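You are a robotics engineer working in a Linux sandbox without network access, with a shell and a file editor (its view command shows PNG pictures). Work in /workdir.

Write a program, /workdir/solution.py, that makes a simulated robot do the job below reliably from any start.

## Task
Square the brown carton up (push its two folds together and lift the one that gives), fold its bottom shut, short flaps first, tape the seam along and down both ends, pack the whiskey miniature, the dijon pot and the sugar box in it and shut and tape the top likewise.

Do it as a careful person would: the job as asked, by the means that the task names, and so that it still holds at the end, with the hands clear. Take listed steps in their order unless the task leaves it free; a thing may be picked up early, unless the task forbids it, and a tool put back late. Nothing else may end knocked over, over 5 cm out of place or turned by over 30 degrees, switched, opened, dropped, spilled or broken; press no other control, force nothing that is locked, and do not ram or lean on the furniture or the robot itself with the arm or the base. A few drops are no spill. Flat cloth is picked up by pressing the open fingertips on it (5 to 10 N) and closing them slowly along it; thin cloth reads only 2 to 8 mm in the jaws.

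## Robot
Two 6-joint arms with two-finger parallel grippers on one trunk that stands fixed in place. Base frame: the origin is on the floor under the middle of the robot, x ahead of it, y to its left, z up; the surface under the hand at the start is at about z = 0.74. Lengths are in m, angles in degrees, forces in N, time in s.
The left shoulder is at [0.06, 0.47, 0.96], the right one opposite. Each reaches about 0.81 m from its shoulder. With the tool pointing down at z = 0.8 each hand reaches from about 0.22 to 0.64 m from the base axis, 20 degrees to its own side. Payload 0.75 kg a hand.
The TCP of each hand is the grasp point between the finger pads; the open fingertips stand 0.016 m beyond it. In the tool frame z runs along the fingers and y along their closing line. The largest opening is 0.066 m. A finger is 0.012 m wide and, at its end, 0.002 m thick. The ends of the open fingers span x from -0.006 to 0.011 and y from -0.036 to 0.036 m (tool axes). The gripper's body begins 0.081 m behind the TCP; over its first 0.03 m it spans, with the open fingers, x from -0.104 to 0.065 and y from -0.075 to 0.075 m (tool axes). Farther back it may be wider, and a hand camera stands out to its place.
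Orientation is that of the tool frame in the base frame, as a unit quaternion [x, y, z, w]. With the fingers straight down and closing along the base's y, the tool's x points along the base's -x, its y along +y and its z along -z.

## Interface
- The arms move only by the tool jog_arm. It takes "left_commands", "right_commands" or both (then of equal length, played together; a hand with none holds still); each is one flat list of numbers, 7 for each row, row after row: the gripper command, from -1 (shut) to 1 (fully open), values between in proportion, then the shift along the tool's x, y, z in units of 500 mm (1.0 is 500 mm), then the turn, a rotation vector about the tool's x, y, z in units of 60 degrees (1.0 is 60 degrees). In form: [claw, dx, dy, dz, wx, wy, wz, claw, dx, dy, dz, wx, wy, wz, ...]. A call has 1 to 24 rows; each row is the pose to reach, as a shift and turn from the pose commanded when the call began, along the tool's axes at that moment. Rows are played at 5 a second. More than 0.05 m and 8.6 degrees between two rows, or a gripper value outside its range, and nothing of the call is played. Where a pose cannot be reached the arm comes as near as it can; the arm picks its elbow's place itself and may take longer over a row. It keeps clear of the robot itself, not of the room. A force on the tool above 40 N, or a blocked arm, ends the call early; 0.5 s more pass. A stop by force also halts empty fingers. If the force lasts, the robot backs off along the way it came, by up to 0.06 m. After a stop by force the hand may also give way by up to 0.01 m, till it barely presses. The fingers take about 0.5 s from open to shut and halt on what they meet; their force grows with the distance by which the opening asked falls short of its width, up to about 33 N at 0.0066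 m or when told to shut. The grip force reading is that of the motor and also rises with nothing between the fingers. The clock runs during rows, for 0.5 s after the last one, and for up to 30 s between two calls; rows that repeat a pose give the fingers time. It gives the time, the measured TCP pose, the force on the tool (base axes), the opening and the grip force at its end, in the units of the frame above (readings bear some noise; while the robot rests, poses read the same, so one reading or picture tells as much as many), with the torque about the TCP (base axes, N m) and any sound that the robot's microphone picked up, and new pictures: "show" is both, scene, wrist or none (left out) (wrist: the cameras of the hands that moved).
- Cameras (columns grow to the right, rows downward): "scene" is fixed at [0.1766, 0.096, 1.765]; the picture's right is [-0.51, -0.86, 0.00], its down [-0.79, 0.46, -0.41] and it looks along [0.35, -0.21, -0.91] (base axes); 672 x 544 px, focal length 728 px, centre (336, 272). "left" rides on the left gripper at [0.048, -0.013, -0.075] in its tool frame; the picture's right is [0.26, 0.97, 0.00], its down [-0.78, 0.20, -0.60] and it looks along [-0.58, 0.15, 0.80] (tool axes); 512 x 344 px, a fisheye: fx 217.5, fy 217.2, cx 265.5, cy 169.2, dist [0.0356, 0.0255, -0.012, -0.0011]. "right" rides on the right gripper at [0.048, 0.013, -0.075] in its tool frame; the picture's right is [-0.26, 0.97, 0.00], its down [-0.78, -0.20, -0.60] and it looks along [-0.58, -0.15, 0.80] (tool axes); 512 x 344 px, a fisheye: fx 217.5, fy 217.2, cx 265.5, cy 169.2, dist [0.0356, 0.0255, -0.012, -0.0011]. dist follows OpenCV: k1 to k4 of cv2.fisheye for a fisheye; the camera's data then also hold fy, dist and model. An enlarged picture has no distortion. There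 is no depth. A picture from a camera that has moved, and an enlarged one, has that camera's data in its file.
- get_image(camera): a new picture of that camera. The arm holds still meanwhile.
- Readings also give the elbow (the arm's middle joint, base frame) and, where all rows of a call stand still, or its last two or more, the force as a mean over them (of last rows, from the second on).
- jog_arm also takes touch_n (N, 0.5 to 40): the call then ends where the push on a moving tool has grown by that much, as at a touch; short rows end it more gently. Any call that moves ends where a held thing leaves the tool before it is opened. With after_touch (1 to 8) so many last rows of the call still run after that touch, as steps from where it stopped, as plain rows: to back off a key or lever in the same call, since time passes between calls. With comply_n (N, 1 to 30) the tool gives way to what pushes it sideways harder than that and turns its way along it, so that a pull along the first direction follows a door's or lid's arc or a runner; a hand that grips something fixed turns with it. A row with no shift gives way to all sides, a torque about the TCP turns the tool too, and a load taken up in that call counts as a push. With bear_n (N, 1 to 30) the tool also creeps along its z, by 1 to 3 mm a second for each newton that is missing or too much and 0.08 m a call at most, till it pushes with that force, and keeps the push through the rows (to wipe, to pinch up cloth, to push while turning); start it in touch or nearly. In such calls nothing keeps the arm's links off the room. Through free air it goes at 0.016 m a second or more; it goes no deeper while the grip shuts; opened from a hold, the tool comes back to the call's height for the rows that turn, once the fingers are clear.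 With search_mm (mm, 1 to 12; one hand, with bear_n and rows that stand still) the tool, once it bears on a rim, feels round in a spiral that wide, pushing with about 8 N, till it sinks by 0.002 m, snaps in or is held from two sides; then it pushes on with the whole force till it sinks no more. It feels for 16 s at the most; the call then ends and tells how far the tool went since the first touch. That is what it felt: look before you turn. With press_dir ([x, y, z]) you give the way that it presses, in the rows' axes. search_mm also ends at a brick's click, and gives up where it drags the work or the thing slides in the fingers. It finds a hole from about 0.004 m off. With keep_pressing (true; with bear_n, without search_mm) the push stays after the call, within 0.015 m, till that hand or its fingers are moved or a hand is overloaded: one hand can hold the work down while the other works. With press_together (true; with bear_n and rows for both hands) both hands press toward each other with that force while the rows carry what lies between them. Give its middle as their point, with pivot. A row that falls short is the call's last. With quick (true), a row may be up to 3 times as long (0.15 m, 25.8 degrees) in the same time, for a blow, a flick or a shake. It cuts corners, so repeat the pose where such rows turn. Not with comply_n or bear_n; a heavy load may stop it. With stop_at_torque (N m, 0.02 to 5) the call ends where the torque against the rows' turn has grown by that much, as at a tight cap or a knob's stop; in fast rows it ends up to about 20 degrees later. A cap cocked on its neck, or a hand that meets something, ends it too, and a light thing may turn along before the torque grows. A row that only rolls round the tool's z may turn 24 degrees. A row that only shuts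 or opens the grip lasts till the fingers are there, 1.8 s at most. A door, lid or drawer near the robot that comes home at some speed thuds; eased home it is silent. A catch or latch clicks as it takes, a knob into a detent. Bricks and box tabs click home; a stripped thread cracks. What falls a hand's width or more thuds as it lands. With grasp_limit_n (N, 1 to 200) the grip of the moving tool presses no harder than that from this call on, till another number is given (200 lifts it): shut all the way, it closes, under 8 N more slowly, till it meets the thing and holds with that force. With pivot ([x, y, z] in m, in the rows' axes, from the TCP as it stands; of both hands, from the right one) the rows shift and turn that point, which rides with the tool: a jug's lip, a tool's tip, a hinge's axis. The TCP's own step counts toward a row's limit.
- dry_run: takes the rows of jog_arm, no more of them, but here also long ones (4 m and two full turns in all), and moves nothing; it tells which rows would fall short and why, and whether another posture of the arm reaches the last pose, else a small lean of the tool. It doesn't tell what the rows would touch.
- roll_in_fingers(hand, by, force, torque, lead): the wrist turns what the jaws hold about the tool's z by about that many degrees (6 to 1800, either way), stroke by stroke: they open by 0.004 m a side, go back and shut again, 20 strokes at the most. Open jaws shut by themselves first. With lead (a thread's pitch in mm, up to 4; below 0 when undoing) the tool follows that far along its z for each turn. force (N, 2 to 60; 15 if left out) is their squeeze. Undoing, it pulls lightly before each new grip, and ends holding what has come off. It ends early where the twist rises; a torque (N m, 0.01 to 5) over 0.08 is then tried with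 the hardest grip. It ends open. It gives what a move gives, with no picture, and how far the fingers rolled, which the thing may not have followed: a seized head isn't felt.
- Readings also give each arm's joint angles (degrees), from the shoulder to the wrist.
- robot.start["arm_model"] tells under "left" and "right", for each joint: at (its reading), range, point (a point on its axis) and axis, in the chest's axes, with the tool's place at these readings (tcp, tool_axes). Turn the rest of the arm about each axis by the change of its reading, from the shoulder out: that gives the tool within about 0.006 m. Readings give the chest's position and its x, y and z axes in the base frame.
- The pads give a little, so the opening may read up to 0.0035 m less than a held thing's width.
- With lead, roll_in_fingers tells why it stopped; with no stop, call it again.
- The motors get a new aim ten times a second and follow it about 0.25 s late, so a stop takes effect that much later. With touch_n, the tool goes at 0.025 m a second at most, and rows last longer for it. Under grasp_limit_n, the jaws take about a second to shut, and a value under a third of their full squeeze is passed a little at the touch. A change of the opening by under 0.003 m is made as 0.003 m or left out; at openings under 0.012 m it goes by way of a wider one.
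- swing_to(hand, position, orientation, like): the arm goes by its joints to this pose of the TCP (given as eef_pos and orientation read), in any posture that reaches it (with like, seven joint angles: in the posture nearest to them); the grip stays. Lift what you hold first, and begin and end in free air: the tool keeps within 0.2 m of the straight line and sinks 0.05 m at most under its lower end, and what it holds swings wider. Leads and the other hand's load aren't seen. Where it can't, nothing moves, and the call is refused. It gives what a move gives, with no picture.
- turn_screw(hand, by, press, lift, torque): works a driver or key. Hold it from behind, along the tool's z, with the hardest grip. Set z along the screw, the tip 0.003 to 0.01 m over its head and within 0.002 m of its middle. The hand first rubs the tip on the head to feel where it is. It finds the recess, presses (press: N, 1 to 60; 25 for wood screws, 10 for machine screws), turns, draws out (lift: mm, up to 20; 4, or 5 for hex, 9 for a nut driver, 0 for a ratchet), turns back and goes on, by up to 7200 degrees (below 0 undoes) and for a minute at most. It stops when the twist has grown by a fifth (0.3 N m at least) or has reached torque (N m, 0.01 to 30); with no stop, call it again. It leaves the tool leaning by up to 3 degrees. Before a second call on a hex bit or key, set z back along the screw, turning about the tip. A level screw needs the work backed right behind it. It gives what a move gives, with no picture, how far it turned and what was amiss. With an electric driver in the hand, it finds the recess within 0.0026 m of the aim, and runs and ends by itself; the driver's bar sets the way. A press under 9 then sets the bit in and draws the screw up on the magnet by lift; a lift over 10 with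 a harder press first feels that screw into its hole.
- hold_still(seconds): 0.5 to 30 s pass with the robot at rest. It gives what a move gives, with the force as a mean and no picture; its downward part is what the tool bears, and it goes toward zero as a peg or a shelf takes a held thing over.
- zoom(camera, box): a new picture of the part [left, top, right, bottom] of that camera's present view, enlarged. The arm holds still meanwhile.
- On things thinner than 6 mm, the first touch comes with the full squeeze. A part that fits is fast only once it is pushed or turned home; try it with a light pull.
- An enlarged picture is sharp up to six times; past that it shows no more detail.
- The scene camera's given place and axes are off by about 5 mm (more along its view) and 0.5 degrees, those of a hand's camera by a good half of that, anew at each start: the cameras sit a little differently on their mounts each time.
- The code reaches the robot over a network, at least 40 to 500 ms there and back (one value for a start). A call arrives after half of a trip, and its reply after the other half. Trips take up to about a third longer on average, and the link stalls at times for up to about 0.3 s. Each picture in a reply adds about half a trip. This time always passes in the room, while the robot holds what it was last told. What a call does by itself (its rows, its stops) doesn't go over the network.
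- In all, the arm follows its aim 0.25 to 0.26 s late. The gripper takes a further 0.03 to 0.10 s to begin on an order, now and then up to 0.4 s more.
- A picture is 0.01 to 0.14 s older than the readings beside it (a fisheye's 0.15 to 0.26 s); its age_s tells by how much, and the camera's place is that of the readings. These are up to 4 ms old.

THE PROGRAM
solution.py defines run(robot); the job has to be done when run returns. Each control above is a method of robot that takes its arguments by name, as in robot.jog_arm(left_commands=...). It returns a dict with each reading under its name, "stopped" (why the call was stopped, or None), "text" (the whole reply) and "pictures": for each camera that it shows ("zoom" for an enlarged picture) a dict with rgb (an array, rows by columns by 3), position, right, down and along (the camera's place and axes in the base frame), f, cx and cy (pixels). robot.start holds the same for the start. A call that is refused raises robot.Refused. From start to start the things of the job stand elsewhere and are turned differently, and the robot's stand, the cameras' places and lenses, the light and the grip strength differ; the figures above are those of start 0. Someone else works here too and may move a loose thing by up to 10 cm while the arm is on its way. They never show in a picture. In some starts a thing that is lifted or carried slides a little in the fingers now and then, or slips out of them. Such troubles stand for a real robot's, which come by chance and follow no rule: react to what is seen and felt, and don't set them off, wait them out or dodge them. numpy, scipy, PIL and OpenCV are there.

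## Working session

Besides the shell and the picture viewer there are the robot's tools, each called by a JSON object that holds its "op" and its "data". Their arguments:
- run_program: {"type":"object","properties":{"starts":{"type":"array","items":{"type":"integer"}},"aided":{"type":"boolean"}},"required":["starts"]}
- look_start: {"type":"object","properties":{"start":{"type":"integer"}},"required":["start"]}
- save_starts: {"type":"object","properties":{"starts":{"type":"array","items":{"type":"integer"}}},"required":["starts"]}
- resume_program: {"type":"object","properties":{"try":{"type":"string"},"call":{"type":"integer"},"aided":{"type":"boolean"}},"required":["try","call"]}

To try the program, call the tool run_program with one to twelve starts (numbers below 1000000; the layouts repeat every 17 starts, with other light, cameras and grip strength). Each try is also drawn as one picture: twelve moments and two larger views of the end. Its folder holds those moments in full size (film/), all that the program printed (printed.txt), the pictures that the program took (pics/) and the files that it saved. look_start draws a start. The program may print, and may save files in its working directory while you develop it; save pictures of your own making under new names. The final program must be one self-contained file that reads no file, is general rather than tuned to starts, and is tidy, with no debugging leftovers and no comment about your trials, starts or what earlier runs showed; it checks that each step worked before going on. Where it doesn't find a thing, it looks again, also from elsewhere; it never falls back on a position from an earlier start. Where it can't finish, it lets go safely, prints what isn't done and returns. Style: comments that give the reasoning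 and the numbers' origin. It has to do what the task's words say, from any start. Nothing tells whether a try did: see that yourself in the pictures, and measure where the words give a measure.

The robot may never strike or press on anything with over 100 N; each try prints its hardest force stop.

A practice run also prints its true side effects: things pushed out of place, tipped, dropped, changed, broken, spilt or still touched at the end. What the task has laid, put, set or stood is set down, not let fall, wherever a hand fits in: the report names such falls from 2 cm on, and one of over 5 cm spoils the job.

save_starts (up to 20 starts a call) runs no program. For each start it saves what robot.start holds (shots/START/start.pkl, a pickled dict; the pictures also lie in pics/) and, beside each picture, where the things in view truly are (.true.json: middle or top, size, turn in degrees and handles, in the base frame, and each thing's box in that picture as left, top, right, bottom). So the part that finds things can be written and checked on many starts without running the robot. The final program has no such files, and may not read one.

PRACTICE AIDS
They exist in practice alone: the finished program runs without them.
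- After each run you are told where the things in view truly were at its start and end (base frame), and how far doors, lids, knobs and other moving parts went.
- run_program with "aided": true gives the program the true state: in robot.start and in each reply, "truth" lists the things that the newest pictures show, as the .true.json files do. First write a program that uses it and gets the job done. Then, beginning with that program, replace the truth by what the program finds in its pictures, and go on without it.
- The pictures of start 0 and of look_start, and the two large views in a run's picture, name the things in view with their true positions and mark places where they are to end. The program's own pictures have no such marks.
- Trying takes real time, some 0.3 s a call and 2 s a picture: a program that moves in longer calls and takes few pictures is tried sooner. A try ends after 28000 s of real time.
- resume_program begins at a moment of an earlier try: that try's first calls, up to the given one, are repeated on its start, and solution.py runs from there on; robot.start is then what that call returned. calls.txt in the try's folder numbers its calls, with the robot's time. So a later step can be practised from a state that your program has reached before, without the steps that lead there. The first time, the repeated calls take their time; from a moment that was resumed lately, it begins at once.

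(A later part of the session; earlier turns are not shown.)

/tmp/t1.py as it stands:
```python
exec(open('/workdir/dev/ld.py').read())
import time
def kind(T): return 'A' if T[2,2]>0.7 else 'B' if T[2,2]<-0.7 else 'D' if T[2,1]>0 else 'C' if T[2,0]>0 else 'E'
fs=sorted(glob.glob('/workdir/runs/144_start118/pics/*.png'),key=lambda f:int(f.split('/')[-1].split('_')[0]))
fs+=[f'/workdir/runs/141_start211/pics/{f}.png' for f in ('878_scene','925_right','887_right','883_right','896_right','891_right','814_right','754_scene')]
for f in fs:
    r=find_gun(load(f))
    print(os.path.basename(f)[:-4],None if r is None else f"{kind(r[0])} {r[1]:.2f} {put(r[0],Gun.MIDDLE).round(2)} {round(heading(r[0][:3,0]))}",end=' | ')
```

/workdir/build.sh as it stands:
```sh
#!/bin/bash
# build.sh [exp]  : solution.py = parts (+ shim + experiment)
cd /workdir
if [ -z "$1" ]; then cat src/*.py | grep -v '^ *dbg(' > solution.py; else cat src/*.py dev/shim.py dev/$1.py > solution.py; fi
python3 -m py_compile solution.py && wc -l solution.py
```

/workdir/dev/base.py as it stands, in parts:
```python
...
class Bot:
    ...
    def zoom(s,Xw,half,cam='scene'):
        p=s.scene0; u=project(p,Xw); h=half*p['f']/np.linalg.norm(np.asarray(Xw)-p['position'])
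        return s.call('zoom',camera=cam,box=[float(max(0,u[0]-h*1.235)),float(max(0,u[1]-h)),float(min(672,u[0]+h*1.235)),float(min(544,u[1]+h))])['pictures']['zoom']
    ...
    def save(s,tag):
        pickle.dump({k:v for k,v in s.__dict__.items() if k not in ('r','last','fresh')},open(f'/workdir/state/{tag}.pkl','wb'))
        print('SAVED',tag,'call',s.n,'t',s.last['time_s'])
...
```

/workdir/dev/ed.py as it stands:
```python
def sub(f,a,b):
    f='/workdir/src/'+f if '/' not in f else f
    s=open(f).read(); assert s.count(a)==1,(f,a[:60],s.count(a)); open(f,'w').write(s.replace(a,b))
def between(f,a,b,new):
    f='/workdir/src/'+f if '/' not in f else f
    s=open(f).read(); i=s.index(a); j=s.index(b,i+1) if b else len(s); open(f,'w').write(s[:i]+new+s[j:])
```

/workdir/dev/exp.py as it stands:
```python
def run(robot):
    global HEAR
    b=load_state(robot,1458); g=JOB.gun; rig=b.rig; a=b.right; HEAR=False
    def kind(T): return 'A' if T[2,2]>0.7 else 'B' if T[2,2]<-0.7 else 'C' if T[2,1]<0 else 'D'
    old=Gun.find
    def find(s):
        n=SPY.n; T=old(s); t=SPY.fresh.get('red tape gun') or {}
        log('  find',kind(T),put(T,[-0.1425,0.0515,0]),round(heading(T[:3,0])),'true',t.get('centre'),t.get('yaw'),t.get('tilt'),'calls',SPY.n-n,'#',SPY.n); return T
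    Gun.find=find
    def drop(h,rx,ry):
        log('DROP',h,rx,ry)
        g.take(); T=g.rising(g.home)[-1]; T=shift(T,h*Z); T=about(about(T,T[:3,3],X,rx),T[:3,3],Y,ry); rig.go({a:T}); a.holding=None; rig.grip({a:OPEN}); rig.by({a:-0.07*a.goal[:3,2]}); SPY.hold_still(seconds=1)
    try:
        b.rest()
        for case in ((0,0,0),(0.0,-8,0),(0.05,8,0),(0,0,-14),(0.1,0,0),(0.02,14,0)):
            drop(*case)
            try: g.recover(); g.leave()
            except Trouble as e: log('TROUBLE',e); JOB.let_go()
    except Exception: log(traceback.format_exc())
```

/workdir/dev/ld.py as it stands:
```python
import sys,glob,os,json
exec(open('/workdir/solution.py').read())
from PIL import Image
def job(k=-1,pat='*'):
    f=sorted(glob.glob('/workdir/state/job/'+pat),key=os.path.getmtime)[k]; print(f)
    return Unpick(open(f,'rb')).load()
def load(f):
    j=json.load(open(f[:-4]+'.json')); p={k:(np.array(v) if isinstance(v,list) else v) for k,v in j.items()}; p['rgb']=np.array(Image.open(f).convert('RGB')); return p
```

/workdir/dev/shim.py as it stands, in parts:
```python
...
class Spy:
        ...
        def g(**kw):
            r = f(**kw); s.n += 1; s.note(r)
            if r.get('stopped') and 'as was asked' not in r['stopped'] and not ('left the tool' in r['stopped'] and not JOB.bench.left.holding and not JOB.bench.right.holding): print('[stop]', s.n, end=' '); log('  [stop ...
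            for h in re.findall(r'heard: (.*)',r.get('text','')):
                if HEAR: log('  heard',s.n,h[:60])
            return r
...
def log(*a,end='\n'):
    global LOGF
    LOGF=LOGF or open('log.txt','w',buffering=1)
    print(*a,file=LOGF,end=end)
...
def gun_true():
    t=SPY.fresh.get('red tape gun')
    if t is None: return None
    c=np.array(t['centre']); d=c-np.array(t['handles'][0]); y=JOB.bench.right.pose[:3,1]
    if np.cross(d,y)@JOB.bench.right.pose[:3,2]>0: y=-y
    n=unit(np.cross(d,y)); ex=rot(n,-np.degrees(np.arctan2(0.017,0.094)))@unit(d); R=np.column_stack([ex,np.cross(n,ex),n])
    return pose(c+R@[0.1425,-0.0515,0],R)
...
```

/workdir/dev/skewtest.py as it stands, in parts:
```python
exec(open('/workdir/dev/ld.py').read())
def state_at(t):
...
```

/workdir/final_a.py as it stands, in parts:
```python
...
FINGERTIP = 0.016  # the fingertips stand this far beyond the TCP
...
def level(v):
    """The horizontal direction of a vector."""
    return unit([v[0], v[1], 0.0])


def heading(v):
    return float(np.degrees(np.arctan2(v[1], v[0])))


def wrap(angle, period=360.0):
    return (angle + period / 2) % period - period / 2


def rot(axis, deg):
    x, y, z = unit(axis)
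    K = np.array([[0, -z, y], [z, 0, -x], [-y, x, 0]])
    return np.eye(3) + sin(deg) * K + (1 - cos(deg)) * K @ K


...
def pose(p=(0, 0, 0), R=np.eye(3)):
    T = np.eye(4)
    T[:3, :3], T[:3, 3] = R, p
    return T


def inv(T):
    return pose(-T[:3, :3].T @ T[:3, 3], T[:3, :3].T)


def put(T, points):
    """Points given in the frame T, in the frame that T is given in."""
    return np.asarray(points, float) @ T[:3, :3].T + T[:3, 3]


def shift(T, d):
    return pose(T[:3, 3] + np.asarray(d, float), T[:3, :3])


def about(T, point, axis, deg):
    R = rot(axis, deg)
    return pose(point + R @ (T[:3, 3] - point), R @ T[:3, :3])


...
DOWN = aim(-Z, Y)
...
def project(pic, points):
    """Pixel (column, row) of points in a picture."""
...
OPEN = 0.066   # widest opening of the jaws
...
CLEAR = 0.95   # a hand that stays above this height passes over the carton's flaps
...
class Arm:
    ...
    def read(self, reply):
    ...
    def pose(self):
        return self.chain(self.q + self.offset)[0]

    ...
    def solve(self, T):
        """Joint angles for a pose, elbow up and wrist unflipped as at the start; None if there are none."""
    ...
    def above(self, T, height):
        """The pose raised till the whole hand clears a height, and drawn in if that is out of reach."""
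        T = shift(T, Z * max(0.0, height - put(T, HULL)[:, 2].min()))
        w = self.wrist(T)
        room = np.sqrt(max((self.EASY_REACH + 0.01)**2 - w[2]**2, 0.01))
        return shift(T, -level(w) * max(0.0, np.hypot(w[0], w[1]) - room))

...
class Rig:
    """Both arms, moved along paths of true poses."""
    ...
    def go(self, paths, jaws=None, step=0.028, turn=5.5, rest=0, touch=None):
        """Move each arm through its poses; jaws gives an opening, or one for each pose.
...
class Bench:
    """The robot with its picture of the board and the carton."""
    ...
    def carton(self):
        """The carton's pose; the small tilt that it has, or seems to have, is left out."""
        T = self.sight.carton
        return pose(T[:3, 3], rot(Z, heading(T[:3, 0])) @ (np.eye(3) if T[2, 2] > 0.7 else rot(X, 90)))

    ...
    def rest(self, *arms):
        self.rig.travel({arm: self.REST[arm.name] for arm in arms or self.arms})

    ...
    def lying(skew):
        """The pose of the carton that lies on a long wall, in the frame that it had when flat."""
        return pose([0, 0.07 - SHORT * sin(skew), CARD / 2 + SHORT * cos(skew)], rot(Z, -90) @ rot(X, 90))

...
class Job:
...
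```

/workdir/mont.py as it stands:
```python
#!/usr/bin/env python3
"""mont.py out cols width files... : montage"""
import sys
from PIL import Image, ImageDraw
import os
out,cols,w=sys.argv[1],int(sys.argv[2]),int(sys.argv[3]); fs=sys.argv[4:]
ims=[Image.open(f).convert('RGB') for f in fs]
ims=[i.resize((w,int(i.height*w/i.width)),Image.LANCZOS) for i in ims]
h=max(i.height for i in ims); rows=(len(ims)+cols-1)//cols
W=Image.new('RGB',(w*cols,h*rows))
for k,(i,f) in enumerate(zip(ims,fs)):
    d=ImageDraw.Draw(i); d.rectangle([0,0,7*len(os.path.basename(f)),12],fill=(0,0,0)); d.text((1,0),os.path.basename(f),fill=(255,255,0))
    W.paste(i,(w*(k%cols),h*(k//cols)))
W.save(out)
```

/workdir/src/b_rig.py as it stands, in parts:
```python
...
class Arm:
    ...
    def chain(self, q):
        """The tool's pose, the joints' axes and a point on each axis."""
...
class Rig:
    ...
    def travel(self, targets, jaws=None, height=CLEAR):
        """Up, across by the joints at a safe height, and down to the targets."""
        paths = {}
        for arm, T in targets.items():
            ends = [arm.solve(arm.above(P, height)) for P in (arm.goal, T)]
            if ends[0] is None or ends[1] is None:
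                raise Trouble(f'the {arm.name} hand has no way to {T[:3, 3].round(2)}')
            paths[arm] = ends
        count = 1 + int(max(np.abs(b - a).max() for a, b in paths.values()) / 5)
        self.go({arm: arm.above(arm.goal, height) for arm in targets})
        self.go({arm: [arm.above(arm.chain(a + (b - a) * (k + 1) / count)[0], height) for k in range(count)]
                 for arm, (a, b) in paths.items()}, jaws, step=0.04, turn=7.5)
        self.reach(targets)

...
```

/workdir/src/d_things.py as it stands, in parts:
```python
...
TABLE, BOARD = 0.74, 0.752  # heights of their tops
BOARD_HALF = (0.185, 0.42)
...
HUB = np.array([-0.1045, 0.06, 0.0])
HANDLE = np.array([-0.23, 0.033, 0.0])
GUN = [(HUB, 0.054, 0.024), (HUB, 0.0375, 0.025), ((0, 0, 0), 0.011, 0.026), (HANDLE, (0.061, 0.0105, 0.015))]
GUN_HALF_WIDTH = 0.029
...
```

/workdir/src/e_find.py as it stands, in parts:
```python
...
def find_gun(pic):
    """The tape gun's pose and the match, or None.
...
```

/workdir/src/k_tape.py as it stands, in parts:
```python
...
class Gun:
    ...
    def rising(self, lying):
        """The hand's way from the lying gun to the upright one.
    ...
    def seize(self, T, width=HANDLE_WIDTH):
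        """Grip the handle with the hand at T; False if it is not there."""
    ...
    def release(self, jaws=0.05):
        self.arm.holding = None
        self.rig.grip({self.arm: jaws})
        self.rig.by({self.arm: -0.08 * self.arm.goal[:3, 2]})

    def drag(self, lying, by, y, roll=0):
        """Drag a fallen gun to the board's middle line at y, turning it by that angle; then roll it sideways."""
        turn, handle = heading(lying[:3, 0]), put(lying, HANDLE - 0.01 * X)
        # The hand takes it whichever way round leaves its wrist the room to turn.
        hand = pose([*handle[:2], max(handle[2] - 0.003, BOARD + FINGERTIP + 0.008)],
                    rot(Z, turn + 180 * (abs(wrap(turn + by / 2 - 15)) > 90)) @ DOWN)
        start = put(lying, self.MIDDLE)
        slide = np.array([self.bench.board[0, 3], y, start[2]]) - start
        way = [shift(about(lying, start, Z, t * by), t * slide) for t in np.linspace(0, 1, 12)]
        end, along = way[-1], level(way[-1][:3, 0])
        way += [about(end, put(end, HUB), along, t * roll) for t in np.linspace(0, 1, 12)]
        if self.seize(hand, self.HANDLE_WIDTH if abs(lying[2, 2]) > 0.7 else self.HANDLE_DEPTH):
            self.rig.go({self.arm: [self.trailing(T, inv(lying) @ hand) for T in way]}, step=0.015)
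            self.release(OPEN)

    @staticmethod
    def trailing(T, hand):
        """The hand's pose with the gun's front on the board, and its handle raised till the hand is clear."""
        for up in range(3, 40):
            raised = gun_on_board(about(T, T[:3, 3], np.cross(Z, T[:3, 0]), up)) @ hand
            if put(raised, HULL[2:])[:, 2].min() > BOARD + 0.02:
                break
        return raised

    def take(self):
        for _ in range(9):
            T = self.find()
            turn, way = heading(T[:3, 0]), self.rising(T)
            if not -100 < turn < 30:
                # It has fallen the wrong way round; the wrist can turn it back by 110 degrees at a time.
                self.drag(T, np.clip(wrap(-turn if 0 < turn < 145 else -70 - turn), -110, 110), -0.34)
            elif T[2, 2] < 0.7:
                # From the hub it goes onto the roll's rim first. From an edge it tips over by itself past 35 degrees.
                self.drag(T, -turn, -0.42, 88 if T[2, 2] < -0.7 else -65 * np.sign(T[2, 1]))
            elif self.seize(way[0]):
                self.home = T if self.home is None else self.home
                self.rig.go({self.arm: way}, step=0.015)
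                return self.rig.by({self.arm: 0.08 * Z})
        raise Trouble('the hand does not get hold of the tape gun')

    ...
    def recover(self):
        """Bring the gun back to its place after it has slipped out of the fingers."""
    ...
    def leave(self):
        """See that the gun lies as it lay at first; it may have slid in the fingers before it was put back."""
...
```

View /workdir/v/a.png

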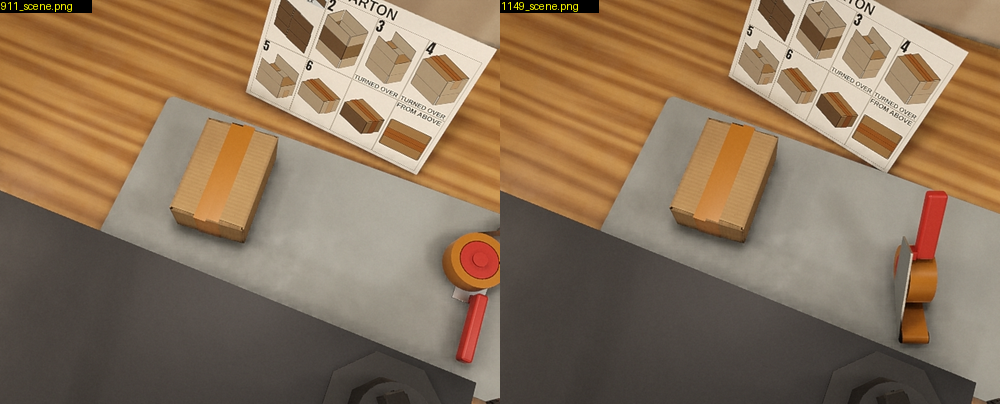

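```bash
cd /workdir && cat > /tmp/t2.py <<'E'
exec(open('/workdir/dev/ld.py').read())
ims=[]
for f in ('144_start118/pics/1008_right','144_start118/pics/977_scene','141_start211/pics/814_right'):
    pic=load(f'/workdir/runs/{f}.png'); T,q=find_gun(pic)
    y,x=np.mgrid[0.13:-0.03:-0.0005,-0.23:0.03:0.0005]
    px=project(pic,put(T,np.dstack([x,y,0*x-0.026]))).astype(np.float32)
    im=cv2.remap(pic['rgb'],px,None,cv2.INTER_CUBIC)
    for gx in np.arange(-0.2,0.01,0.05): im[:,int((gx+0.23)/0.0005)][::3]=(0,0,255)
    for gy in (0,0.05,0.1): im[int((0.13-gy)/0.0005)][::3]=(0,0,255)
    ims.append(im)
Image.fromarray(np.hstack(ims)).save('/workdir/v/b.png')
E
python3 /tmp/t2.py; python3 mont.py v/a.png 4 380 runs/144_start118/pics/{911,939,958,977}_scene.png
```

```text
(no output)
```

View /workdir/v/a.png

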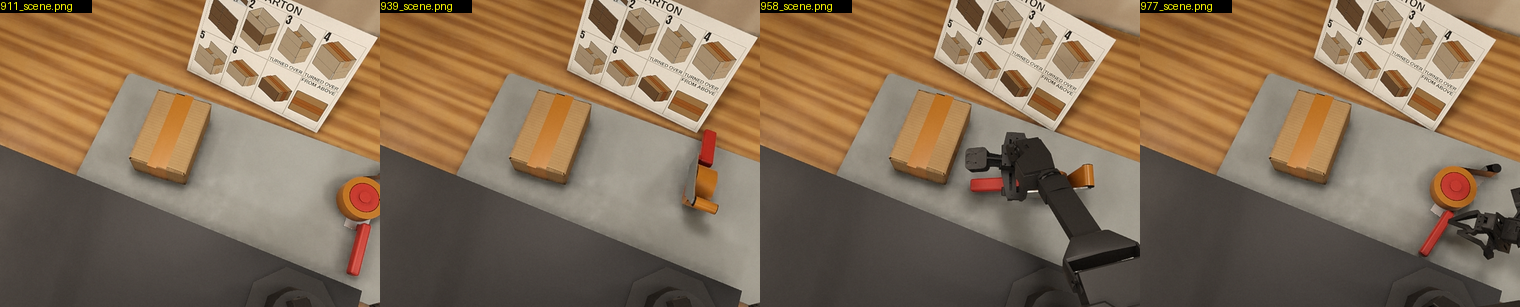

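View /workdir/v/b.png

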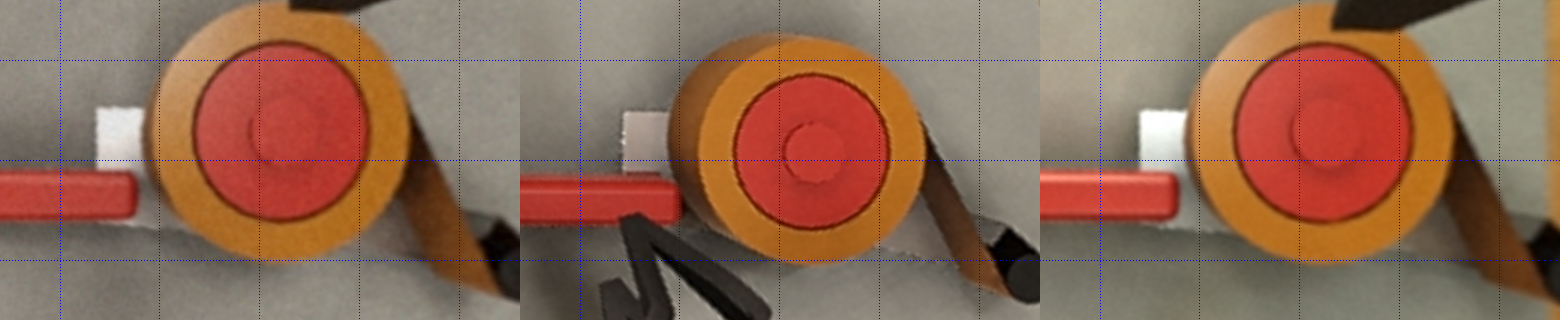

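```bash
cd /workdir && python3 - <<'E'
import sys; sys.path.insert(0,'dev')
from ed import *
sub('d_things.py',"GUN = [(HUB, 0.054, 0.024), (HUB, 0.0375, 0.025), ((0, 0, 0), 0.011, 0.026), (HANDLE, (0.061, 0.0105, 0.015))]",
"""GUN = [(HUB, 0.054, 0.024), (HUB, 0.0375, 0.025), ((0, 0, 0), 0.011, 0.026), (HANDLE, (0.061, 0.0105, 0.015)),
       ((-0.13, 0.044, -0.0275), (0.05, 0.031, 0.0015))]  # roll, hub, roller, handle and the side plate's rear""")
between('k_tape.py','    def drag(self','    @staticmethod\n    def trailing','''    def drag(self, lying, by, roll=0):
        """Drag a fallen gun onto the free part of the board and turn it by that angle; then roll it sideways."""
        # Where the handle stands up, it is taken nearer its end, which would else meet the hand's body.
        turn, handle = heading(lying[:3, 0]), put(lying, [-0.21 + 0.04 * min(lying[2, 0], 0), HANDLE[1], 0])
        # The hand takes it whichever way round leaves its wrist the room to turn.
        hand = pose([*handle[:2], max(handle[2] - 0.003, BOARD + FINGERTIP + 0.008)],
                    rot(Z, turn + 180 * (abs(wrap(turn + by / 2 - 15)) > 90)) @ DOWN)
        # It is slid away from the leaflet before it is turned, and needs 0.17 m of the board all round.
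        bx, rim = self.bench.board[0, 3], self.bench.board[1, 3] - BOARD_HALF[1]
        start = put(lying, self.MIDDLE)
        slide = np.array([bx, max(rim + 0.17, -0.44), start[2]]) - start
        way = [lying, shift(lying, slide[0] * X)]
        way += [shift(about(lying, start, Z, t * by), slide) for t in np.linspace(0, 1, 12)]
        end, along = way[-1], level(way[-1][:3, 0])
        way += [about(end, put(end, HUB), along, t) for t in np.linspace(0, roll, 1 + abs(int(roll)) // 8)]
        if self.seize(hand, self.HANDLE_WIDTH if abs(lying[2, 2]) > 0.7 else self.HANDLE_DEPTH):
            self.rig.go({self.arm: [self.trailing(T, inv(lying) @ hand) for T in way]}, step=0.015)
            self.release(OPEN)

''')
sub('k_tape.py',", -110, 110), -0.34)",", -110, 110))")
sub('k_tape.py',"-turn, -0.42, 88","-turn, 88")
E
./build.sh go; python3 /tmp/t1.py
```

```text
2490 solution.py
911_scene A 0.88 [ 0.36 -0.58  0.78] 0 | 915_right A 0.82 [ 0.36 -0.57  0.78] 3 | 939_scene C 0.62 [ 0.42 -0.45  0.8 ] -179 | 945_right C 0.79 [ 0.41 -0.45  0.8 ] -175 | 958_scene C 0.52 [ 0.34 -0.33  0.81] -71 | 964_right C 0.80 [ 0.34 -0.34  0.81] -65 | 977_scene A 0.82 [ 0.34 -0.45  0.78] -15 | 984_right A 0.82 [ 0.33 -0.45  0.78] -11 | 1003_scene A 0.76 [ 0.34 -0.59  0.78] -1 | 1008_right A 0.80 [ 0.34 -0.57  0.78] 3 | 1009_scene A 0.88 [ 0.34 -0.59  0.78] -1 | 1014_right A 0.83 [ 0.34 -0.57  0.78] 3 | 1038_scene E 0.71 [ 0.33 -0.45  0.84] -158 | 1043_right E 0.70 [ 0.33 -0.45  0.85] -157 | 1049_right None | 1055_right E 0.68 [ 0.32 -0.44  0.84] -158 | 1060_right E 0.84 [ 0.32 -0.44  0.85] -157 | 1065_right None | 1070_right E 0.50 [ 0.5  -0.33  0.85] 45 | 1074_right E 0.81 [ 0.32 -0.44  0.84] -157 | 1078_right None | 1082_right None | 1086_right B 0.30 [ 0.45 -0.15  0.79] 58 | 1090_right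 A 0.44 [ 0.31 -0.36  0.78] -127 | 1095_right E 0.50 [ 0.35 -0.48  0.84] -146 | 1101_right None | 1108_right None | 1113_right E 0.74 [ 0.33 -0.45  0.85] -154 | 1117_right None | 1122_right E 0.69 [ 0.33 -0.44  0.84] -155 | 1129_right E 0.33 [ 0.4  -0.42  0.84] 32 | 1136_right E 0.55 [ 0.4  -0.47  0.85] -61 | 1141_right E 0.27 [ 0.42 -0.42  0.84] 31 | 1149_scene E 0.71 [ 0.33 -0.45  0.84] -158 | 1154_right E 0.70 [ 0.33 -0.45  0.85] -157 | 1158_right E 0.74 [ 0.33 -0.45  0.84] -155 | 878_scene C 0.66 [ 0.4  -0.41  0.81] -175 | 925_right C 0.71 [ 0.4  -0.41  0.81] -176 | 887_right D 0.39 [ 0.37 -0.4   0.78] -165 | 883_right E 0.40 [ 0.38 -0.43  0.85] 62 | 896_right B 0.28 [ 0.57 -0.41  0.78] -6 | 891_right None | 814_right A 0.85 [ 0.41 -0.58  0.78] -2 | 754_scene A 0.51 [ 0.42 -0.58  0.78] -1 | 
```

```bash
cd /workdir && python3 - <<'E'
import sys; sys.path.insert(0,'dev')
from ed import *
between('k_tape.py',"                # From the hub it goes onto","            elif self.seize(way[0])","""                # A quarter turn at a time, with the hand leaning away from the carton. Off an edge it tips
                # by itself; off its broad hub it has to be turned all the way.
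                self.drag(T, -turn, 88 if T[2, 2] < -0.7 else 65)
""")
s=open('dev/exp.py').read()
s=s.replace("else 'C' if T[2,1]<0 else 'D'","else 'D' if T[2,1]>0 else 'C' if T[2,0]>0 else 'E'")
s=s.replace("((0,0,0),(0.0,-8,0),(0.05,8,0),(0,0,-14),(0.1,0,0),(0.02,14,0))","((0,0,0),(0.0,-8,0),(0.05,8,0),(0,0,14),(0.1,0,0),(0.02,14,0),(0,0,25))")
open('dev/exp.py','w').write(s)
E
./build.sh exp
```

```text
2508 solution.py
```

{"op": "resume_program", "data": {"try": "135_start118", "call": 843, "aided": true}}

```text
start 118: the program ran to its end; ended at 1887 s after 214 calls; force stops 0; side effects: none; picture: runs/145_start118/film.png
truly, at the start (base frame, m): brown carton middle [0.322, -0.195, 0.754], turned -90.0 degrees; whiskey miniature middle [0.315, 0.219, 0.759], turned 180.0 degrees; brown carton inside top [0.277, -0.195, 0.825], turned -90.0 degrees; dijon pot middle [0.239, -0.009, 0.785], turned 82.0 degrees; sugar box middle [0.479, -0.018, 0.791], turned -65.0 degrees; brown carton left wall middle [0.322, -0.165, 0.76], turned to 2.0 degrees (shut 90.0, open 0.0); brown carton left top flap middle [0.405, -0.165, 0.76], turned to 0.0 degrees (shut 90.0, open 0.0); brown carton left bottom flap middle [0.24, -0.165, 0.76], turned to 0.0 degrees (shut 90.0, open 0.0); brown carton front top flap middle [0.408, -0.195, 0.754], turned to 0.0 degrees (shut 90.0, open 0.0); brown carton back wall middle [0.322, -0.335, 0.763], turned to 178.0 degrees (shut 90.0, open 0.0); grey packing board middle [0.347, -0.265, 0.746], turned -90.0 degrees; brown carton back bottom flap middle [0.236, -0.335, 0.763], turned to 0.0 degrees (shut 90.0, open 0.0); brown carton front bottom flap middle [0.236, -0.195, 0.754], turned to 0.0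 degrees (shut 90.0, open 0.0); brown carton back top flap middle [0.408, -0.335, 0.763], turned to 0.0 degrees (shut 90.0, open 0.0); carton leaflet middle [0.676, -0.221, 0.873], turned -97.0 degrees
truly, at the end (base frame, m): brown carton middle [0.375, -0.127, 0.805], turned -178.0 degrees; red tape gun middle [0.402, -0.487, 0.801], turned 136.0 degrees; grey packing board middle [0.347, -0.265, 0.746], turned -90.0 degrees
truly, parts that move: brown carton left wall turns from 90 (shut) to 0 (open) degrees: 2 at the start, 2 to 87.3 on the way, 87.3 at the end; brown carton left top flap turns from 90 (shut) to 0 (open) degrees: 0 at the start, 0 to 90.5 on the way, 90.4 at the end; brown carton left bottom flap turns from 90 (shut) to 0 (open) degrees: 0 at the start, 0 to 0 on the way, 0 at the end; brown carton front top flap turns from 90 (shut) to 0 (open) degrees: 0 at the start, 0 to 90.2 on the way, 89.9 at the end; brown carton back wall turns from 90 (shut) to 0 (open) degrees: 178 at the start, 92.7 to 178 on the way, 92.7 at the end; brown carton back bottom flap turns from 90 (shut) to 0 (open) degrees: 0 at the start, 0 to 0 on the way, 0 at the end; brown carton front bottom flap turns from 90 (shut) to 0 (open) degrees: 0 at the start, 0 to 90 on the way, 89.8 at the end; brown carton back top flap turns from 90 (shut) to 0 (open) degrees: 0 at the start, 0 to 90.2 on the way, 89.4 at the end
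While letting go: the right hand cannot reach [ 0.43 -0.57  1.02]
While letting go: the right hand has no way to [ 0.25 -0.72  1.1 ]
```

```bash
cd /workdir && cat $(ls -d runs/* | tail -1)/log.txt | cut -c1-170 | awk '/^  fg/{printf "%s ",$2; next}{print}'
```

```text
1458.0_0.3585_-0.1180.pkl
DROP 0 0 0
0.87   find A [ 0.371 -0.574  0.78 ] 0 true [0.364, -0.576, 0.781] 0.0 0 calls 5 # 853
0.79   find E [ 0.349 -0.446  0.841] -176 true [0.34, -0.447, 0.839] -177.0 90 calls 6 # 878
0.78   find C [ 0.322 -0.344  0.801] -68 true [0.312, -0.344, 0.801] -70.0 90 calls 6 # 897
0.85   find A [ 0.352 -0.467  0.78 ] -3 true [0.345, -0.469, 0.781] -3.0 0 calls 6 # 917
0.87   find A [ 0.354 -0.578  0.78 ] 0 true [0.347, -0.579, 0.781] 0.0 0 calls 6 # 941
  gun off 1 0 # 941
DROP 0.0 -8 0
0.87   find A [ 0.353 -0.577  0.78 ] 0 true [0.347, -0.579, 0.781] 0.0 0 calls 6 # 947
0.78   find C [ 0.436 -0.417  0.796] -154 true [0.427, -0.415, 0.799] -155.0 90 calls 8 # 974
0.77   find C [ 0.348 -0.431  0.799] -70 true [0.338, -0.432, 0.801] -71.0 90 calls 5 # 991
0.84   find A [ 0.343 -0.47   0.78 ] -3 true [0.337, -0.472, 0.781] -3.0 0 calls 5 # 1007
0.88   find A [ 0.353 -0.577  0.78 ] 0 true [0.346, -0.579, 0.781] 0.0 0 calls 6 # 1031
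  gun off 1 0 # 1031
DROP 0.05 8 0
0.87   find A [ 0.353 -0.578  0.78 ] 0 true [0.346, -0.579, 0.781] 0.0 0 calls 6 # 1037
TROUBLE the right hand has no way to [ 0.25 -0.72  1.1 ]
DROP 0 0 14
Traceback (most recent call last):
  File "solution.py", line 2505, in run
    drop(*case)
    ~~~~^^^^^^^
  File "solution.py", line 2501, in drop
    g.take(); T=g.rising(g.home)[-1]; T=shift(T,h*Z); T=about(about(T,T[:3,3],X,rx),T[:3,3],Y,ry); rig.go({a:T}); a.holding=None; rig.grip({a:OPEN}); rig.by({a:-0.07*a.go
    ~~~~~~^^
  File "solution.py", line 2075, in take
    T = self.find()
  File "solution.py", line 2496, in find
    n=SPY.n; T=old(s); t=SPY.fresh.get('red tape gun') or {}
               ~~~^^^
  File "solution.py", line 2003, in find
    self.rig.travel({self.arm: self.arm.viewing(place, 0.3 * Z - 0.05 * X)}, {self.arm: OPEN}, BOARD + 0.23)
    ~~~~~~~~~~~~~~~^^^^^^^^^^^^^^^^^^^^^^^^^^^^^^^^^^^^^^^^^^^^^^^^^^^^^^^^^^^^^^^^^^^^^^^^^^^^^^^^^^^^^^^^^
  File "solution.py", line 446, in travel
    raise Trouble(f'the {arm.name} hand has no way to {T[:3, 3].round(2)}')
<run_path>.Trouble: the right hand has no way to [ 0.4  -0.49  1.03]
```

```bash
cd /workdir && cat > /tmp/t3.py <<'E'
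exec(open('/workdir/dev/ld.py').read())
J,_,_=job(-1); b=J.bench; g=J.gun; a=b.right; a.low=a.low-50; a.high=a.high+50
for h,rx in ((0,0),(0.05,8),(0.1,0)):
    T=g.rising(pose([0.5,-0.63,0.781]))[-1]; T=shift(T,h*Z); T=about(T,T[:3,3],X,rx)
    for back in (0,0.05,0.07,0.12):
        P=shift(T,-back*T[:3,2]); print(h,rx,back,a.solve(P).round(),a.solve(a.above(P,CLEAR)).round())
E
python3 /tmp/t3.py; grep -n "travel(" src/*.py | wc -l
```

```text
/workdir/state/job/760.6_0.3629_-0.2203.pkl
0 0 0 [-24.  27. 106.  73. 107.  44.] [-24.  20. 103.  76. 110.  54.]
0 0 0.05 [-30.  31. 100.  69. 112.  46.] [-30.  24.  97.  73. 115.  55.]
0 0 0.07 [-32.  32.  97.  68. 115.  46.] [-32.  26.  94.  72. 118.  56.]
0 0 0.12 [-37.  36.  89.  66. 120.  49.] [-37.  30.  86.  71. 123.  58.]
0.05 8 0 [-24.  25. 105.  81. 113.  50.] [-24.  22. 104.  82. 114.  53.]
0.05 8 0.05 [-30.  29. 100.  77. 118.  51.] [-30.  26.  99.  79. 119.  55.]
0.05 8 0.07 [-32.  30.  97.  76. 120.  51.] [-32.  27.  96.  79. 121.  56.]
0.05 8 0.12 [-37.  36.  89.  74. 125.  53.] [-37.  32.  88.  78. 126.  59.]
0.1 0 0 [-24.  17. 100.  79. 111.  61.] [-24.  17. 100.  79. 111.  61.]
0.1 0 0.05 [-30.  20.  94.  76. 117.  62.] [-30.  20.  94.  76. 117.  62.]
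0.1 0 0.07 [-32.  22.  92.  76. 119.  62.] [-32.  22.  92.  76. 119.  62.]
0.1 0 0.12 [-37.  27.  83.  75. 125.  65.] [-37.  27.  83.  75. 125.  65.]
17
```

```bash
cd /workdir && python3 - <<'E'
import sys; sys.path.insert(0,'dev')
from ed import *
sub('b_rig.py',"""        for arm, T in targets.items():
            ends = [""","""        for arm, T in targets.items():
            if arm.solve(arm.above(arm.goal, height)) is None:
                # A joint near its end leaves no way up, so it is eased off first.
                self.go({arm: arm.chain(np.clip(arm.goal_q, arm.low + 15, arm.high - 15))[0]})
            ends = [""")
s=open('dev/exp.py').read()
s=s.replace("((0,0,0),(0.0,-8,0),(0.05,8,0),(0,0,14),(0.1,0,0),(0.02,14,0),(0,0,25))","((0.05,8,0),(0,0,22),(0.12,0,0),(0.02,-16,0),(0.02,0,-14))")
s=s.replace("""    try:
        b.rest()
""","""    try:
        b.rest()
        drop(0,0,0); b.rest(); T=g.find(); g.drag(T,wrap(-70-heading(T[:3,0]))); T=g.find(); log('MAKE B'); g.drag(T,-heading(T[:3,0]),-65); g.recover(); g.leave()
""")
open('dev/exp.py','w').write(s)
E
./build.sh exp
```

```text
2512 solution.py
```

{"op": "resume_program", "data": {"try": "135_start118", "call": 843, "aided": true}}

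```text
start 118: the program ran to its end; ended at 2369 s after 483 calls; force stops 1, the hardest at 43 N; side effects: none; picture: runs/146_start118/film.png
truly, at the start (base frame, m): brown carton middle [0.322, -0.195, 0.754], turned -90.0 degrees; whiskey miniature middle [0.315, 0.219, 0.759], turned 180.0 degrees; brown carton inside top [0.277, -0.195, 0.825], turned -90.0 degrees; dijon pot middle [0.239, -0.009, 0.785], turned 82.0 degrees; sugar box middle [0.479, -0.018, 0.791], turned -65.0 degrees; brown carton left wall middle [0.322, -0.165, 0.76], turned to 2.0 degrees (shut 90.0, open 0.0); brown carton left top flap middle [0.405, -0.165, 0.76], turned to 0.0 degrees (shut 90.0, open 0.0); brown carton left bottom flap middle [0.24, -0.165, 0.76], turned to 0.0 degrees (shut 90.0, open 0.0); brown carton front top flap middle [0.408, -0.195, 0.754], turned to 0.0 degrees (shut 90.0, open 0.0); brown carton back wall middle [0.322, -0.335, 0.763], turned to 178.0 degrees (shut 90.0, open 0.0); grey packing board middle [0.347, -0.265, 0.746], turned -90.0 degrees; brown carton back bottom flap middle [0.236, -0.335, 0.763], turned to 0.0 degrees (shut 90.0, open 0.0); brown carton front bottom flap middle [0.236, -0.195, 0.754], turned to 0.0 degrees (shut 90.0, open 0.0); brown carton back top flap middle [0.408, -0.335, 0.763], turned to 0.0 degrees (shut 90.0, open 0.0); carton leaflet middle [0.676, -0.221, 0.873], turned -97.0 degrees
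truly, at the end (base frame, m): brown carton middle [0.375, -0.127, 0.805], turned -178.0 degrees; brown carton inside top [0.372, -0.055, 0.76], turned -178.0 degrees; red tape gun middle [0.63, -0.473, 0.789], turned 173.0 degrees; grey packing board middle [0.347, -0.265, 0.746], turned -90.0 degrees; carton leaflet middle [0.676, -0.221, 0.873], turned -97.0 degrees; brown carton front top flap middle [0.373, -0.091, 0.856], turned to 89.7 degrees (shut 90.0, open 0.0); brown carton left top flap middle [0.435, -0.054, 0.851], turned to 90.3 degrees (shut 90.0, open 0.0); brown carton front bottom flap middle [0.373, -0.091, 0.754], turned to 89.7 degrees (shut 90.0, open 0.0); brown carton left wall middle [0.471, -0.051, 0.805], turned to 87.3 degrees (shut 90.0, open 0.0); brown carton right top flap middle [0.303, -0.056, 0.852], turned to 89.6 degrees (shut 90.0, open 0.0)
truly, parts that move: brown carton left wall turns from 90 (shut) to 0 (open) degrees: 2 at the start, 2 to 87.3 on the way, 87.3 at the end; brown carton left top flap turns from 90 (shut) to 0 (open) degrees: 0 at the start, 0 to 90.5 on the way, 90.3 at the end; brown carton left bottom flap turns from 90 (shut) to 0 (open) degrees: 0 at the start, 0 to 0 on the way, 0 at the end; brown carton front top flap turns from 90 (shut) to 0 (open) degrees: 0 at the start, 0 to 90.2 on the way, 89.7 at the end; brown carton back wall turns from 90 (shut) to 0 (open) degrees: 178 at the start, 92.7 to 178 on the way, 92.7 at the end; brown carton back bottom flap turns from 90 (shut) to 0 (open) degrees: 0 at the start, 0 to 0 on the way, 0 at the end; brown carton front bottom flap turns from 90 (shut) to 0 (open) degrees: 0 at the start, 0 to 90 on the way, 89.7 at the end; brown carton back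 top flap turns from 90 (shut) to 0 (open) degrees: 0 at the start, 0 to 90.2 on the way, 88.8 at the end
[stop] 1086
```

```bash
cd /workdir && cat $(ls -d runs/* | tail -1)/log.txt | cut -c1-170 | awk '/^  fg/{printf "%s ",$2; next}{print}'
```

```text
1458.0_0.3585_-0.1180.pkl
DROP 0 0 0
0.87   find A [ 0.371 -0.574  0.779] 0 true [0.364, -0.576, 0.781] 0.0 0 calls 7 # 855
0.78   find E [ 0.345 -0.448  0.843] -175 true [0.335, -0.448, 0.839] -176.0 90 calls 6 # 881
0.78   find C [ 0.32  -0.345  0.8  ] -70 true [0.31, -0.344, 0.801] -71.0 90 calls 6 # 899
MAKE B
0.75   find E [ 0.322 -0.384  0.843] -23 true [0.318, -0.384, 0.839] -23.0 90 calls 6 # 924
0.86   find A [ 0.347 -0.496  0.781] 49 true [0.341, -0.496, 0.781] 49.0 0 calls 5 # 940
0.86   find A [ 0.353 -0.428  0.779] 1 true [0.345, -0.429, 0.781] 1.0 0 calls 5 # 956
0.86   find A [ 0.357 -0.578  0.78 ] -1 true [0.35, -0.579, 0.781] -1.0 0 calls 7 # 980
  gun off 3 1 # 980
DROP 0.05 8 0
0.86   find A [ 0.357 -0.578  0.781] -1 true [0.35, -0.579, 0.781] -1.0 0 calls 7 # 987
0.81   find C [ 0.431 -0.485  0.798] 147 true [0.423, -0.485, 0.801] 147.0 90 calls 8 # 1017
0.8   find C [ 0.355 -0.435  0.8  ] -104 true [0.344, -0.433, 0.801] -105.0 90 calls 7 # 1037
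0.79   find C [ 0.35  -0.431  0.802] -70 true [0.341, -0.433, 0.801] -71.0 90 calls 6 # 1052
0.85   find A [ 0.351 -0.471  0.78 ] -3 true [0.344, -0.473, 0.781] -4.0 0 calls 6 # 1069
  [stop] 1086 stopped in row 19 (right hand): the force on the tool passed its limit at 43 N (the readings are from after the stop); t
TROUBLE stopped in row 19 (right hand): the force on the tool passed its limit at 43 N (the readings are from after the stop); the commanded pose is now the measured one
DROP 0 0 22
0.86   find A [ 0.359 -0.58   0.781] 1 true [0.35, -0.581, 0.781] 1.0 0 calls 6 # 1101
0.73   find E [ 0.327 -0.447  0.842] 179 true [0.318, -0.446, 0.839] 178.0 90 calls 6 # 1129
0.79   find C [ 0.321 -0.34   0.801] -71 true [0.309, -0.34, 0.801] -72.0 90 calls 7 # 1146
0.83   find A [ 0.347 -0.467  0.78 ] -4 true [0.34, -0.468, 0.781] -5.0 0 calls 6 # 1166
0.86   find A [ 0.354 -0.576  0.781] 0 true [0.348, -0.578, 0.781] 0.0 0 calls 6 # 1190
  gun off 2 0 # 1190
DROP 0.12 0 0
0.86   find A [ 0.355 -0.576  0.781] 0 true [0.348, -0.578, 0.781] 0.0 0 calls 5 # 1195
0.71 0.6 0 0.59 0 0.68 0 0 0 0.77 TROUBLE the tape gun is not to be found
DROP 0.02 -16 0
0.62 0.68 0 0.48 0 0.71 0 0 0 0.79 Traceback (most recent call last):
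  File "solution.py", line 2509, in run
    drop(*case)
    ~~~~^^^^^^^
  File "solution.py", line 2504, in drop
    g.take(); T=g.rising(g.home)[-1]; T=shift(T,h*Z); T=about(about(T,T[:3,3],X,rx),T[:3,3],Y,ry); rig.go({a:T}); a.holding=None; rig.grip({a:OPEN}); rig.by({a:-0.07*a.go
    ~~~~~~^^
  File "solution.py", line 2078, in take
    T = self.find()
  File "solution.py", line 2499, in find
    n=SPY.n; T=old(s); t=SPY.fresh.get('red tape gun') or {}
               ~~~^^^
  File "solution.py", line 2014, in find
    raise Trouble('the tape gun is not to be found')
<run_path>.Trouble: the tape gun is not to be found
```

```bash
cd /workdir && grep -E "^(106[89]|107|108|109[0-3])" runs/146_start118/calls.txt | awk '$1>1000' | tr '\n' ';'; echo; grep -E "^(95[6-9]|96|97[0-6])" runs/146_start118/calls.txt | awk '$1>900' | tr '\n' ';'; echo; cat runs/140_start205/printed.txt; awk '$1>=405 && $1<=462' runs/140_start205/calls.txt | tr '\n' ';'; ls runs/140_start205/pics | grep png | sort -n | awk -F_ '$1>420 && $1<520' | tr '\n' ' '
```

```text
1068 1912.4 s jog_arm;1069 1912.5 s get_image;1070 1914.2 s jog_arm;1071 1916.3 s jog_arm;1072 1917.3 s jog_arm;1073 1918.4 s jog_arm;1074 1919.2 s jog_arm;1075 1920.0 s jog_arm;1076 1920.9 s jog_arm;1077 1925.4 s jog_arm;1078 1927.0 s jog_arm;1079 1931.0 s jog_arm;1080 1935.1 s jog_arm;1081 1939.1 s jog_arm;1082 1940.3 s jog_arm;1083 1941.7 s jog_arm;1084 1946.1 s jog_arm;1085 1950.6 s jog_arm;1086 1955.3 s jog_arm;1087 1956.2 s jog_arm;1088 1957.3 s jog_arm;1089 1958.6 s jog_arm;1090 1960.2 s jog_arm;1091 1962.4 s jog_arm;1092 1964.0 s jog_arm;1093 1966.0 s jog_arm;
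956 1682.1 s get_image;957 1684.0 s jog_arm;958 1685.8 s jog_arm;959 1686.8 s jog_arm;960 1687.7 s jog_arm;961 1688.5 s jog_arm;962 1692.9 s jog_arm;963 1694.5 s jog_arm;964 1698.6 s jog_arm;965 1702.6 s jog_arm;966 1706.4 s jog_arm;967 1707.6 s jog_arm;968 1709.1 s jog_arm;969 1713.5 s jog_arm;970 1718.0 s jog_arm;971 1722.4 s jog_arm;972 1724.0 s jog_arm;973 1725.3 s jog_arm;974 1725.4 s get_image;975 1729.1 s jog_arm;976 1730.4 s jog_arm;
Trouble with taping the bottom: stopped in row 9 (right hand): the force on the tool passed its limit at 40 N (the readings are from after the stop); the commanded pose is now the measured one.
The carton is packed and taped at both ends.
405 691.8 s jog_arm;406 691.9 s get_image;407 693.4 s jog_arm;408 695.2 s jog_arm;409 696.4 s jog_arm;410 697.2 s jog_arm;411 698.0 s jog_arm;412 698.8 s jog_arm;413 699.6 s jog_arm;414 702.6 s jog_arm;415 704.3 s jog_arm;416 708.3 s jog_arm;417 712.4 s jog_arm;418 716.4 s jog_arm;419 717.6 s jog_arm;420 718.5 s jog_arm;421 722.3 s jog_arm;422 723.1 s jog_arm;423 723.9 s jog_arm;424 728.5 s jog_arm;425 729.3 s jog_arm;426 730.1 s jog_arm;427 731.0 s jog_arm;428 731.8 s jog_arm;429 737.0 s jog_arm;430 737.8 s jog_arm;431 738.6 s jog_arm;432 739.4 s jog_arm;433 740.3 s jog_arm;434 743.5 s jog_arm;435 743.6 s get_image;436 746.5 s jog_arm;437 747.3 s jog_arm;438 748.1 s jog_arm;439 750.3 s jog_arm;440 754.5 s jog_arm;441 756.8 s jog_arm;442 761.4 s jog_arm;443 765.4 s jog_arm;444 769.5 s jog_arm;445 773.5 s jog_arm;446 775.1 s jog_arm;447 776.3 s jog_arm;448 777.7 s jog_arm;449 779.7 s jog_arm;450 780.7 s jog_arm;451 786.2 s jog_arm;452 787.0 s jog_arm;453 787.8 s jog_arm;454 788.6 s jog_arm;455 794.0 s jog_arm;456 794.9 s jog_arm;457 795.7 s jog_arm;458 795.8 s get_image;459 795.9 s get_image;460 796.1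 s get_image;461 798.5 s get_image;462 799.3 s jog_arm;439_left.png 440_right.png 441_scene.png 442_scene.png 449_right.png 479_left.png 503_left.png 504_right.png 505_scene.png 506_left.png 513_scene.png 
```

```bash
cd /workdir && cat > dev/exp.py <<'E'
def run(robot):
    global SPY,JOB
    SPY=Spy(robot); JOB=Job.__new__(Job); JOB.bench=b=Bench.__new__(Bench); b.rig=rig=Rig(SPY); b.left,b.right=b.arms=rig.arms; a=b.right
    r=SPY.get_image(camera='scene'); print(SPY.fresh.get('red tape gun')); SPY.get_image(camera='right'); print(SPY.fresh.get('red tape gun'))
    G=gun_true(); print(a.pose, a.opening, a.force)
    if G is not None: print(G); print(inv(G)@a.pose)
    p=project({**r['pictures']['scene'],**{k:np.array(r['pictures']['scene'][k]) for k in ('position','right','down','along')}},a.pose[:3,3])
    box=[int(np.clip(p[0]-100,0,470)),int(np.clip(p[1]-100,0,340))]; SPY.zoom(camera='scene',box=box+[box[0]+200,box[1]+200])
E
./build.sh exp
```

```text
2500 solution.py
```

{"op": "resume_program", "data": {"try": "146_start118", "call": 1085, "aided": true}}

```text
start 118: the program ran to its end; ended at 1952 s after 3 calls; force stops 0; side effects: none; picture: runs/147_start118/film.png
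truly, at the start (base frame, m): brown carton middle [0.322, -0.195, 0.754], turned -90.0 degrees; whiskey miniature middle [0.315, 0.219, 0.759], turned 180.0 degrees; brown carton inside top [0.277, -0.195, 0.825], turned -90.0 degrees; dijon pot middle [0.239, -0.009, 0.785], turned 82.0 degrees; sugar box middle [0.479, -0.018, 0.791], turned -65.0 degrees; brown carton left wall middle [0.322, -0.165, 0.76], turned to 2.0 degrees (shut 90.0, open 0.0); brown carton left top flap middle [0.405, -0.165, 0.76], turned to 0.0 degrees (shut 90.0, open 0.0); brown carton left bottom flap middle [0.24, -0.165, 0.76], turned to 0.0 degrees (shut 90.0, open 0.0); brown carton front top flap middle [0.408, -0.195, 0.754], turned to 0.0 degrees (shut 90.0, open 0.0); brown carton back wall middle [0.322, -0.335, 0.763], turned to 178.0 degrees (shut 90.0, open 0.0); grey packing board middle [0.347, -0.265, 0.746], turned -90.0 degrees; brown carton back bottom flap middle [0.236, -0.335, 0.763], turned to 0.0 degrees (shut 90.0, open 0.0); brown carton front bottom flap middle [0.236, -0.195, 0.754], turned to 0.0 degrees (shut 90.0, open 0.0); brown carton back top flap middle [0.408, -0.335, 0.763], turned to 0.0 degrees (shut 90.0, open 0.0); carton leaflet middle [0.676, -0.221, 0.873], turned -97.0 degrees
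truly, at the end (base frame, m): brown carton middle [0.375, -0.127, 0.804], turned -178.0 degrees; red tape gun middle [0.396, -0.297, 0.801], turned 170.0 degrees; grey packing board middle [0.347, -0.265, 0.746], turned -90.0 degrees; brown carton front top flap middle [0.373, -0.091, 0.855], turned to 90.1 degrees (shut 90.0, open 0.0); brown carton right top flap middle [0.303, -0.056, 0.851], turned to 89.8 degrees (shut 90.0, open 0.0); brown carton left top flap middle [0.435, -0.054, 0.851], turned to 90.4 degrees (shut 90.0, open 0.0); brown carton right wall middle [0.267, -0.059, 0.804], turned to 87.3 degrees (shut 90.0, open 0.0); carton leaflet middle [0.685, -0.218, 0.873], turned -94.0 degrees; brown carton back top flap middle [0.364, -0.019, 0.855], turned to 89.9 degrees (shut 90.0, open 0.0)
truly, parts that move: brown carton left wall turns from 90 (shut) to 0 (open) degrees: 2 at the start, 2 to 87.3 on the way, 87.3 at the end; brown carton left top flap turns from 90 (shut) to 0 (open) degrees: 0 at the start, 0 to 90.5 on the way, 90.4 at the end; brown carton left bottom flap turns from 90 (shut) to 0 (open) degrees: 0 at the start, 0 to 0 on the way, 0 at the end; brown carton front top flap turns from 90 (shut) to 0 (open) degrees: 0 at the start, 0 to 90.2 on the way, 90.1 at the end; brown carton back wall turns from 90 (shut) to 0 (open) degrees: 178 at the start, 92.7 to 178 on the way, 92.7 at the end; brown carton back bottom flap turns from 90 (shut) to 0 (open) degrees: 0 at the start, 0 to 0 on the way, 0 at the end; brown carton front bottom flap turns from 90 (shut) to 0 (open) degrees: 0 at the start, 0 to 89.9 on the way, 89.9 at the end; brown carton back top flap turns from 90 (shut) to 0 (open) degrees: 0 at the start, 0 to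 90.2 on the way, 89.9 at the end
{'name': 'red tape gun', 'centre': [0.396, -0.297, 0.801], 'size': [0.307, 0.125, 0.058], 'yaw': 170.0, 'tilt': 90, 'foot_top_z': [0.687, 0.915], 'handles': [[0.488, -0.314, 0.783]]}
{'name': 'red tape gun', 'centre': [0.396, -0.297, 0.801], 'size': [0.307, 0.125, 0.058], 'yaw': 170.0, 'tilt': 90, 'foot_top_z': [0.687, 0.915], 'handles': [[0.488, -0.314, 0.783]]}
[[-0.733  0.377 -0.567  0.333]
 [ 0.241  0.923  0.301 -0.442]
 [ 0.636  0.084 -0.767  0.993]
 [ 0.     0.     0.     1.   ]] 0.0 [10.5  0.5 -1.4]
[[-0.914 -0.372  0.162  0.285]
 [ 0.349 -0.924 -0.155 -0.2  ]
 [ 0.207 -0.085  0.975  0.835]
 [ 0.     0.     0.     1.   ]]
[[ 0.886 -0.005  0.464 -0.096]
 [-0.005 -1.    -0.002  0.192]
 [ 0.464  0.    -0.886  0.199]
 [ 0.     0.     0.     1.   ]]
```

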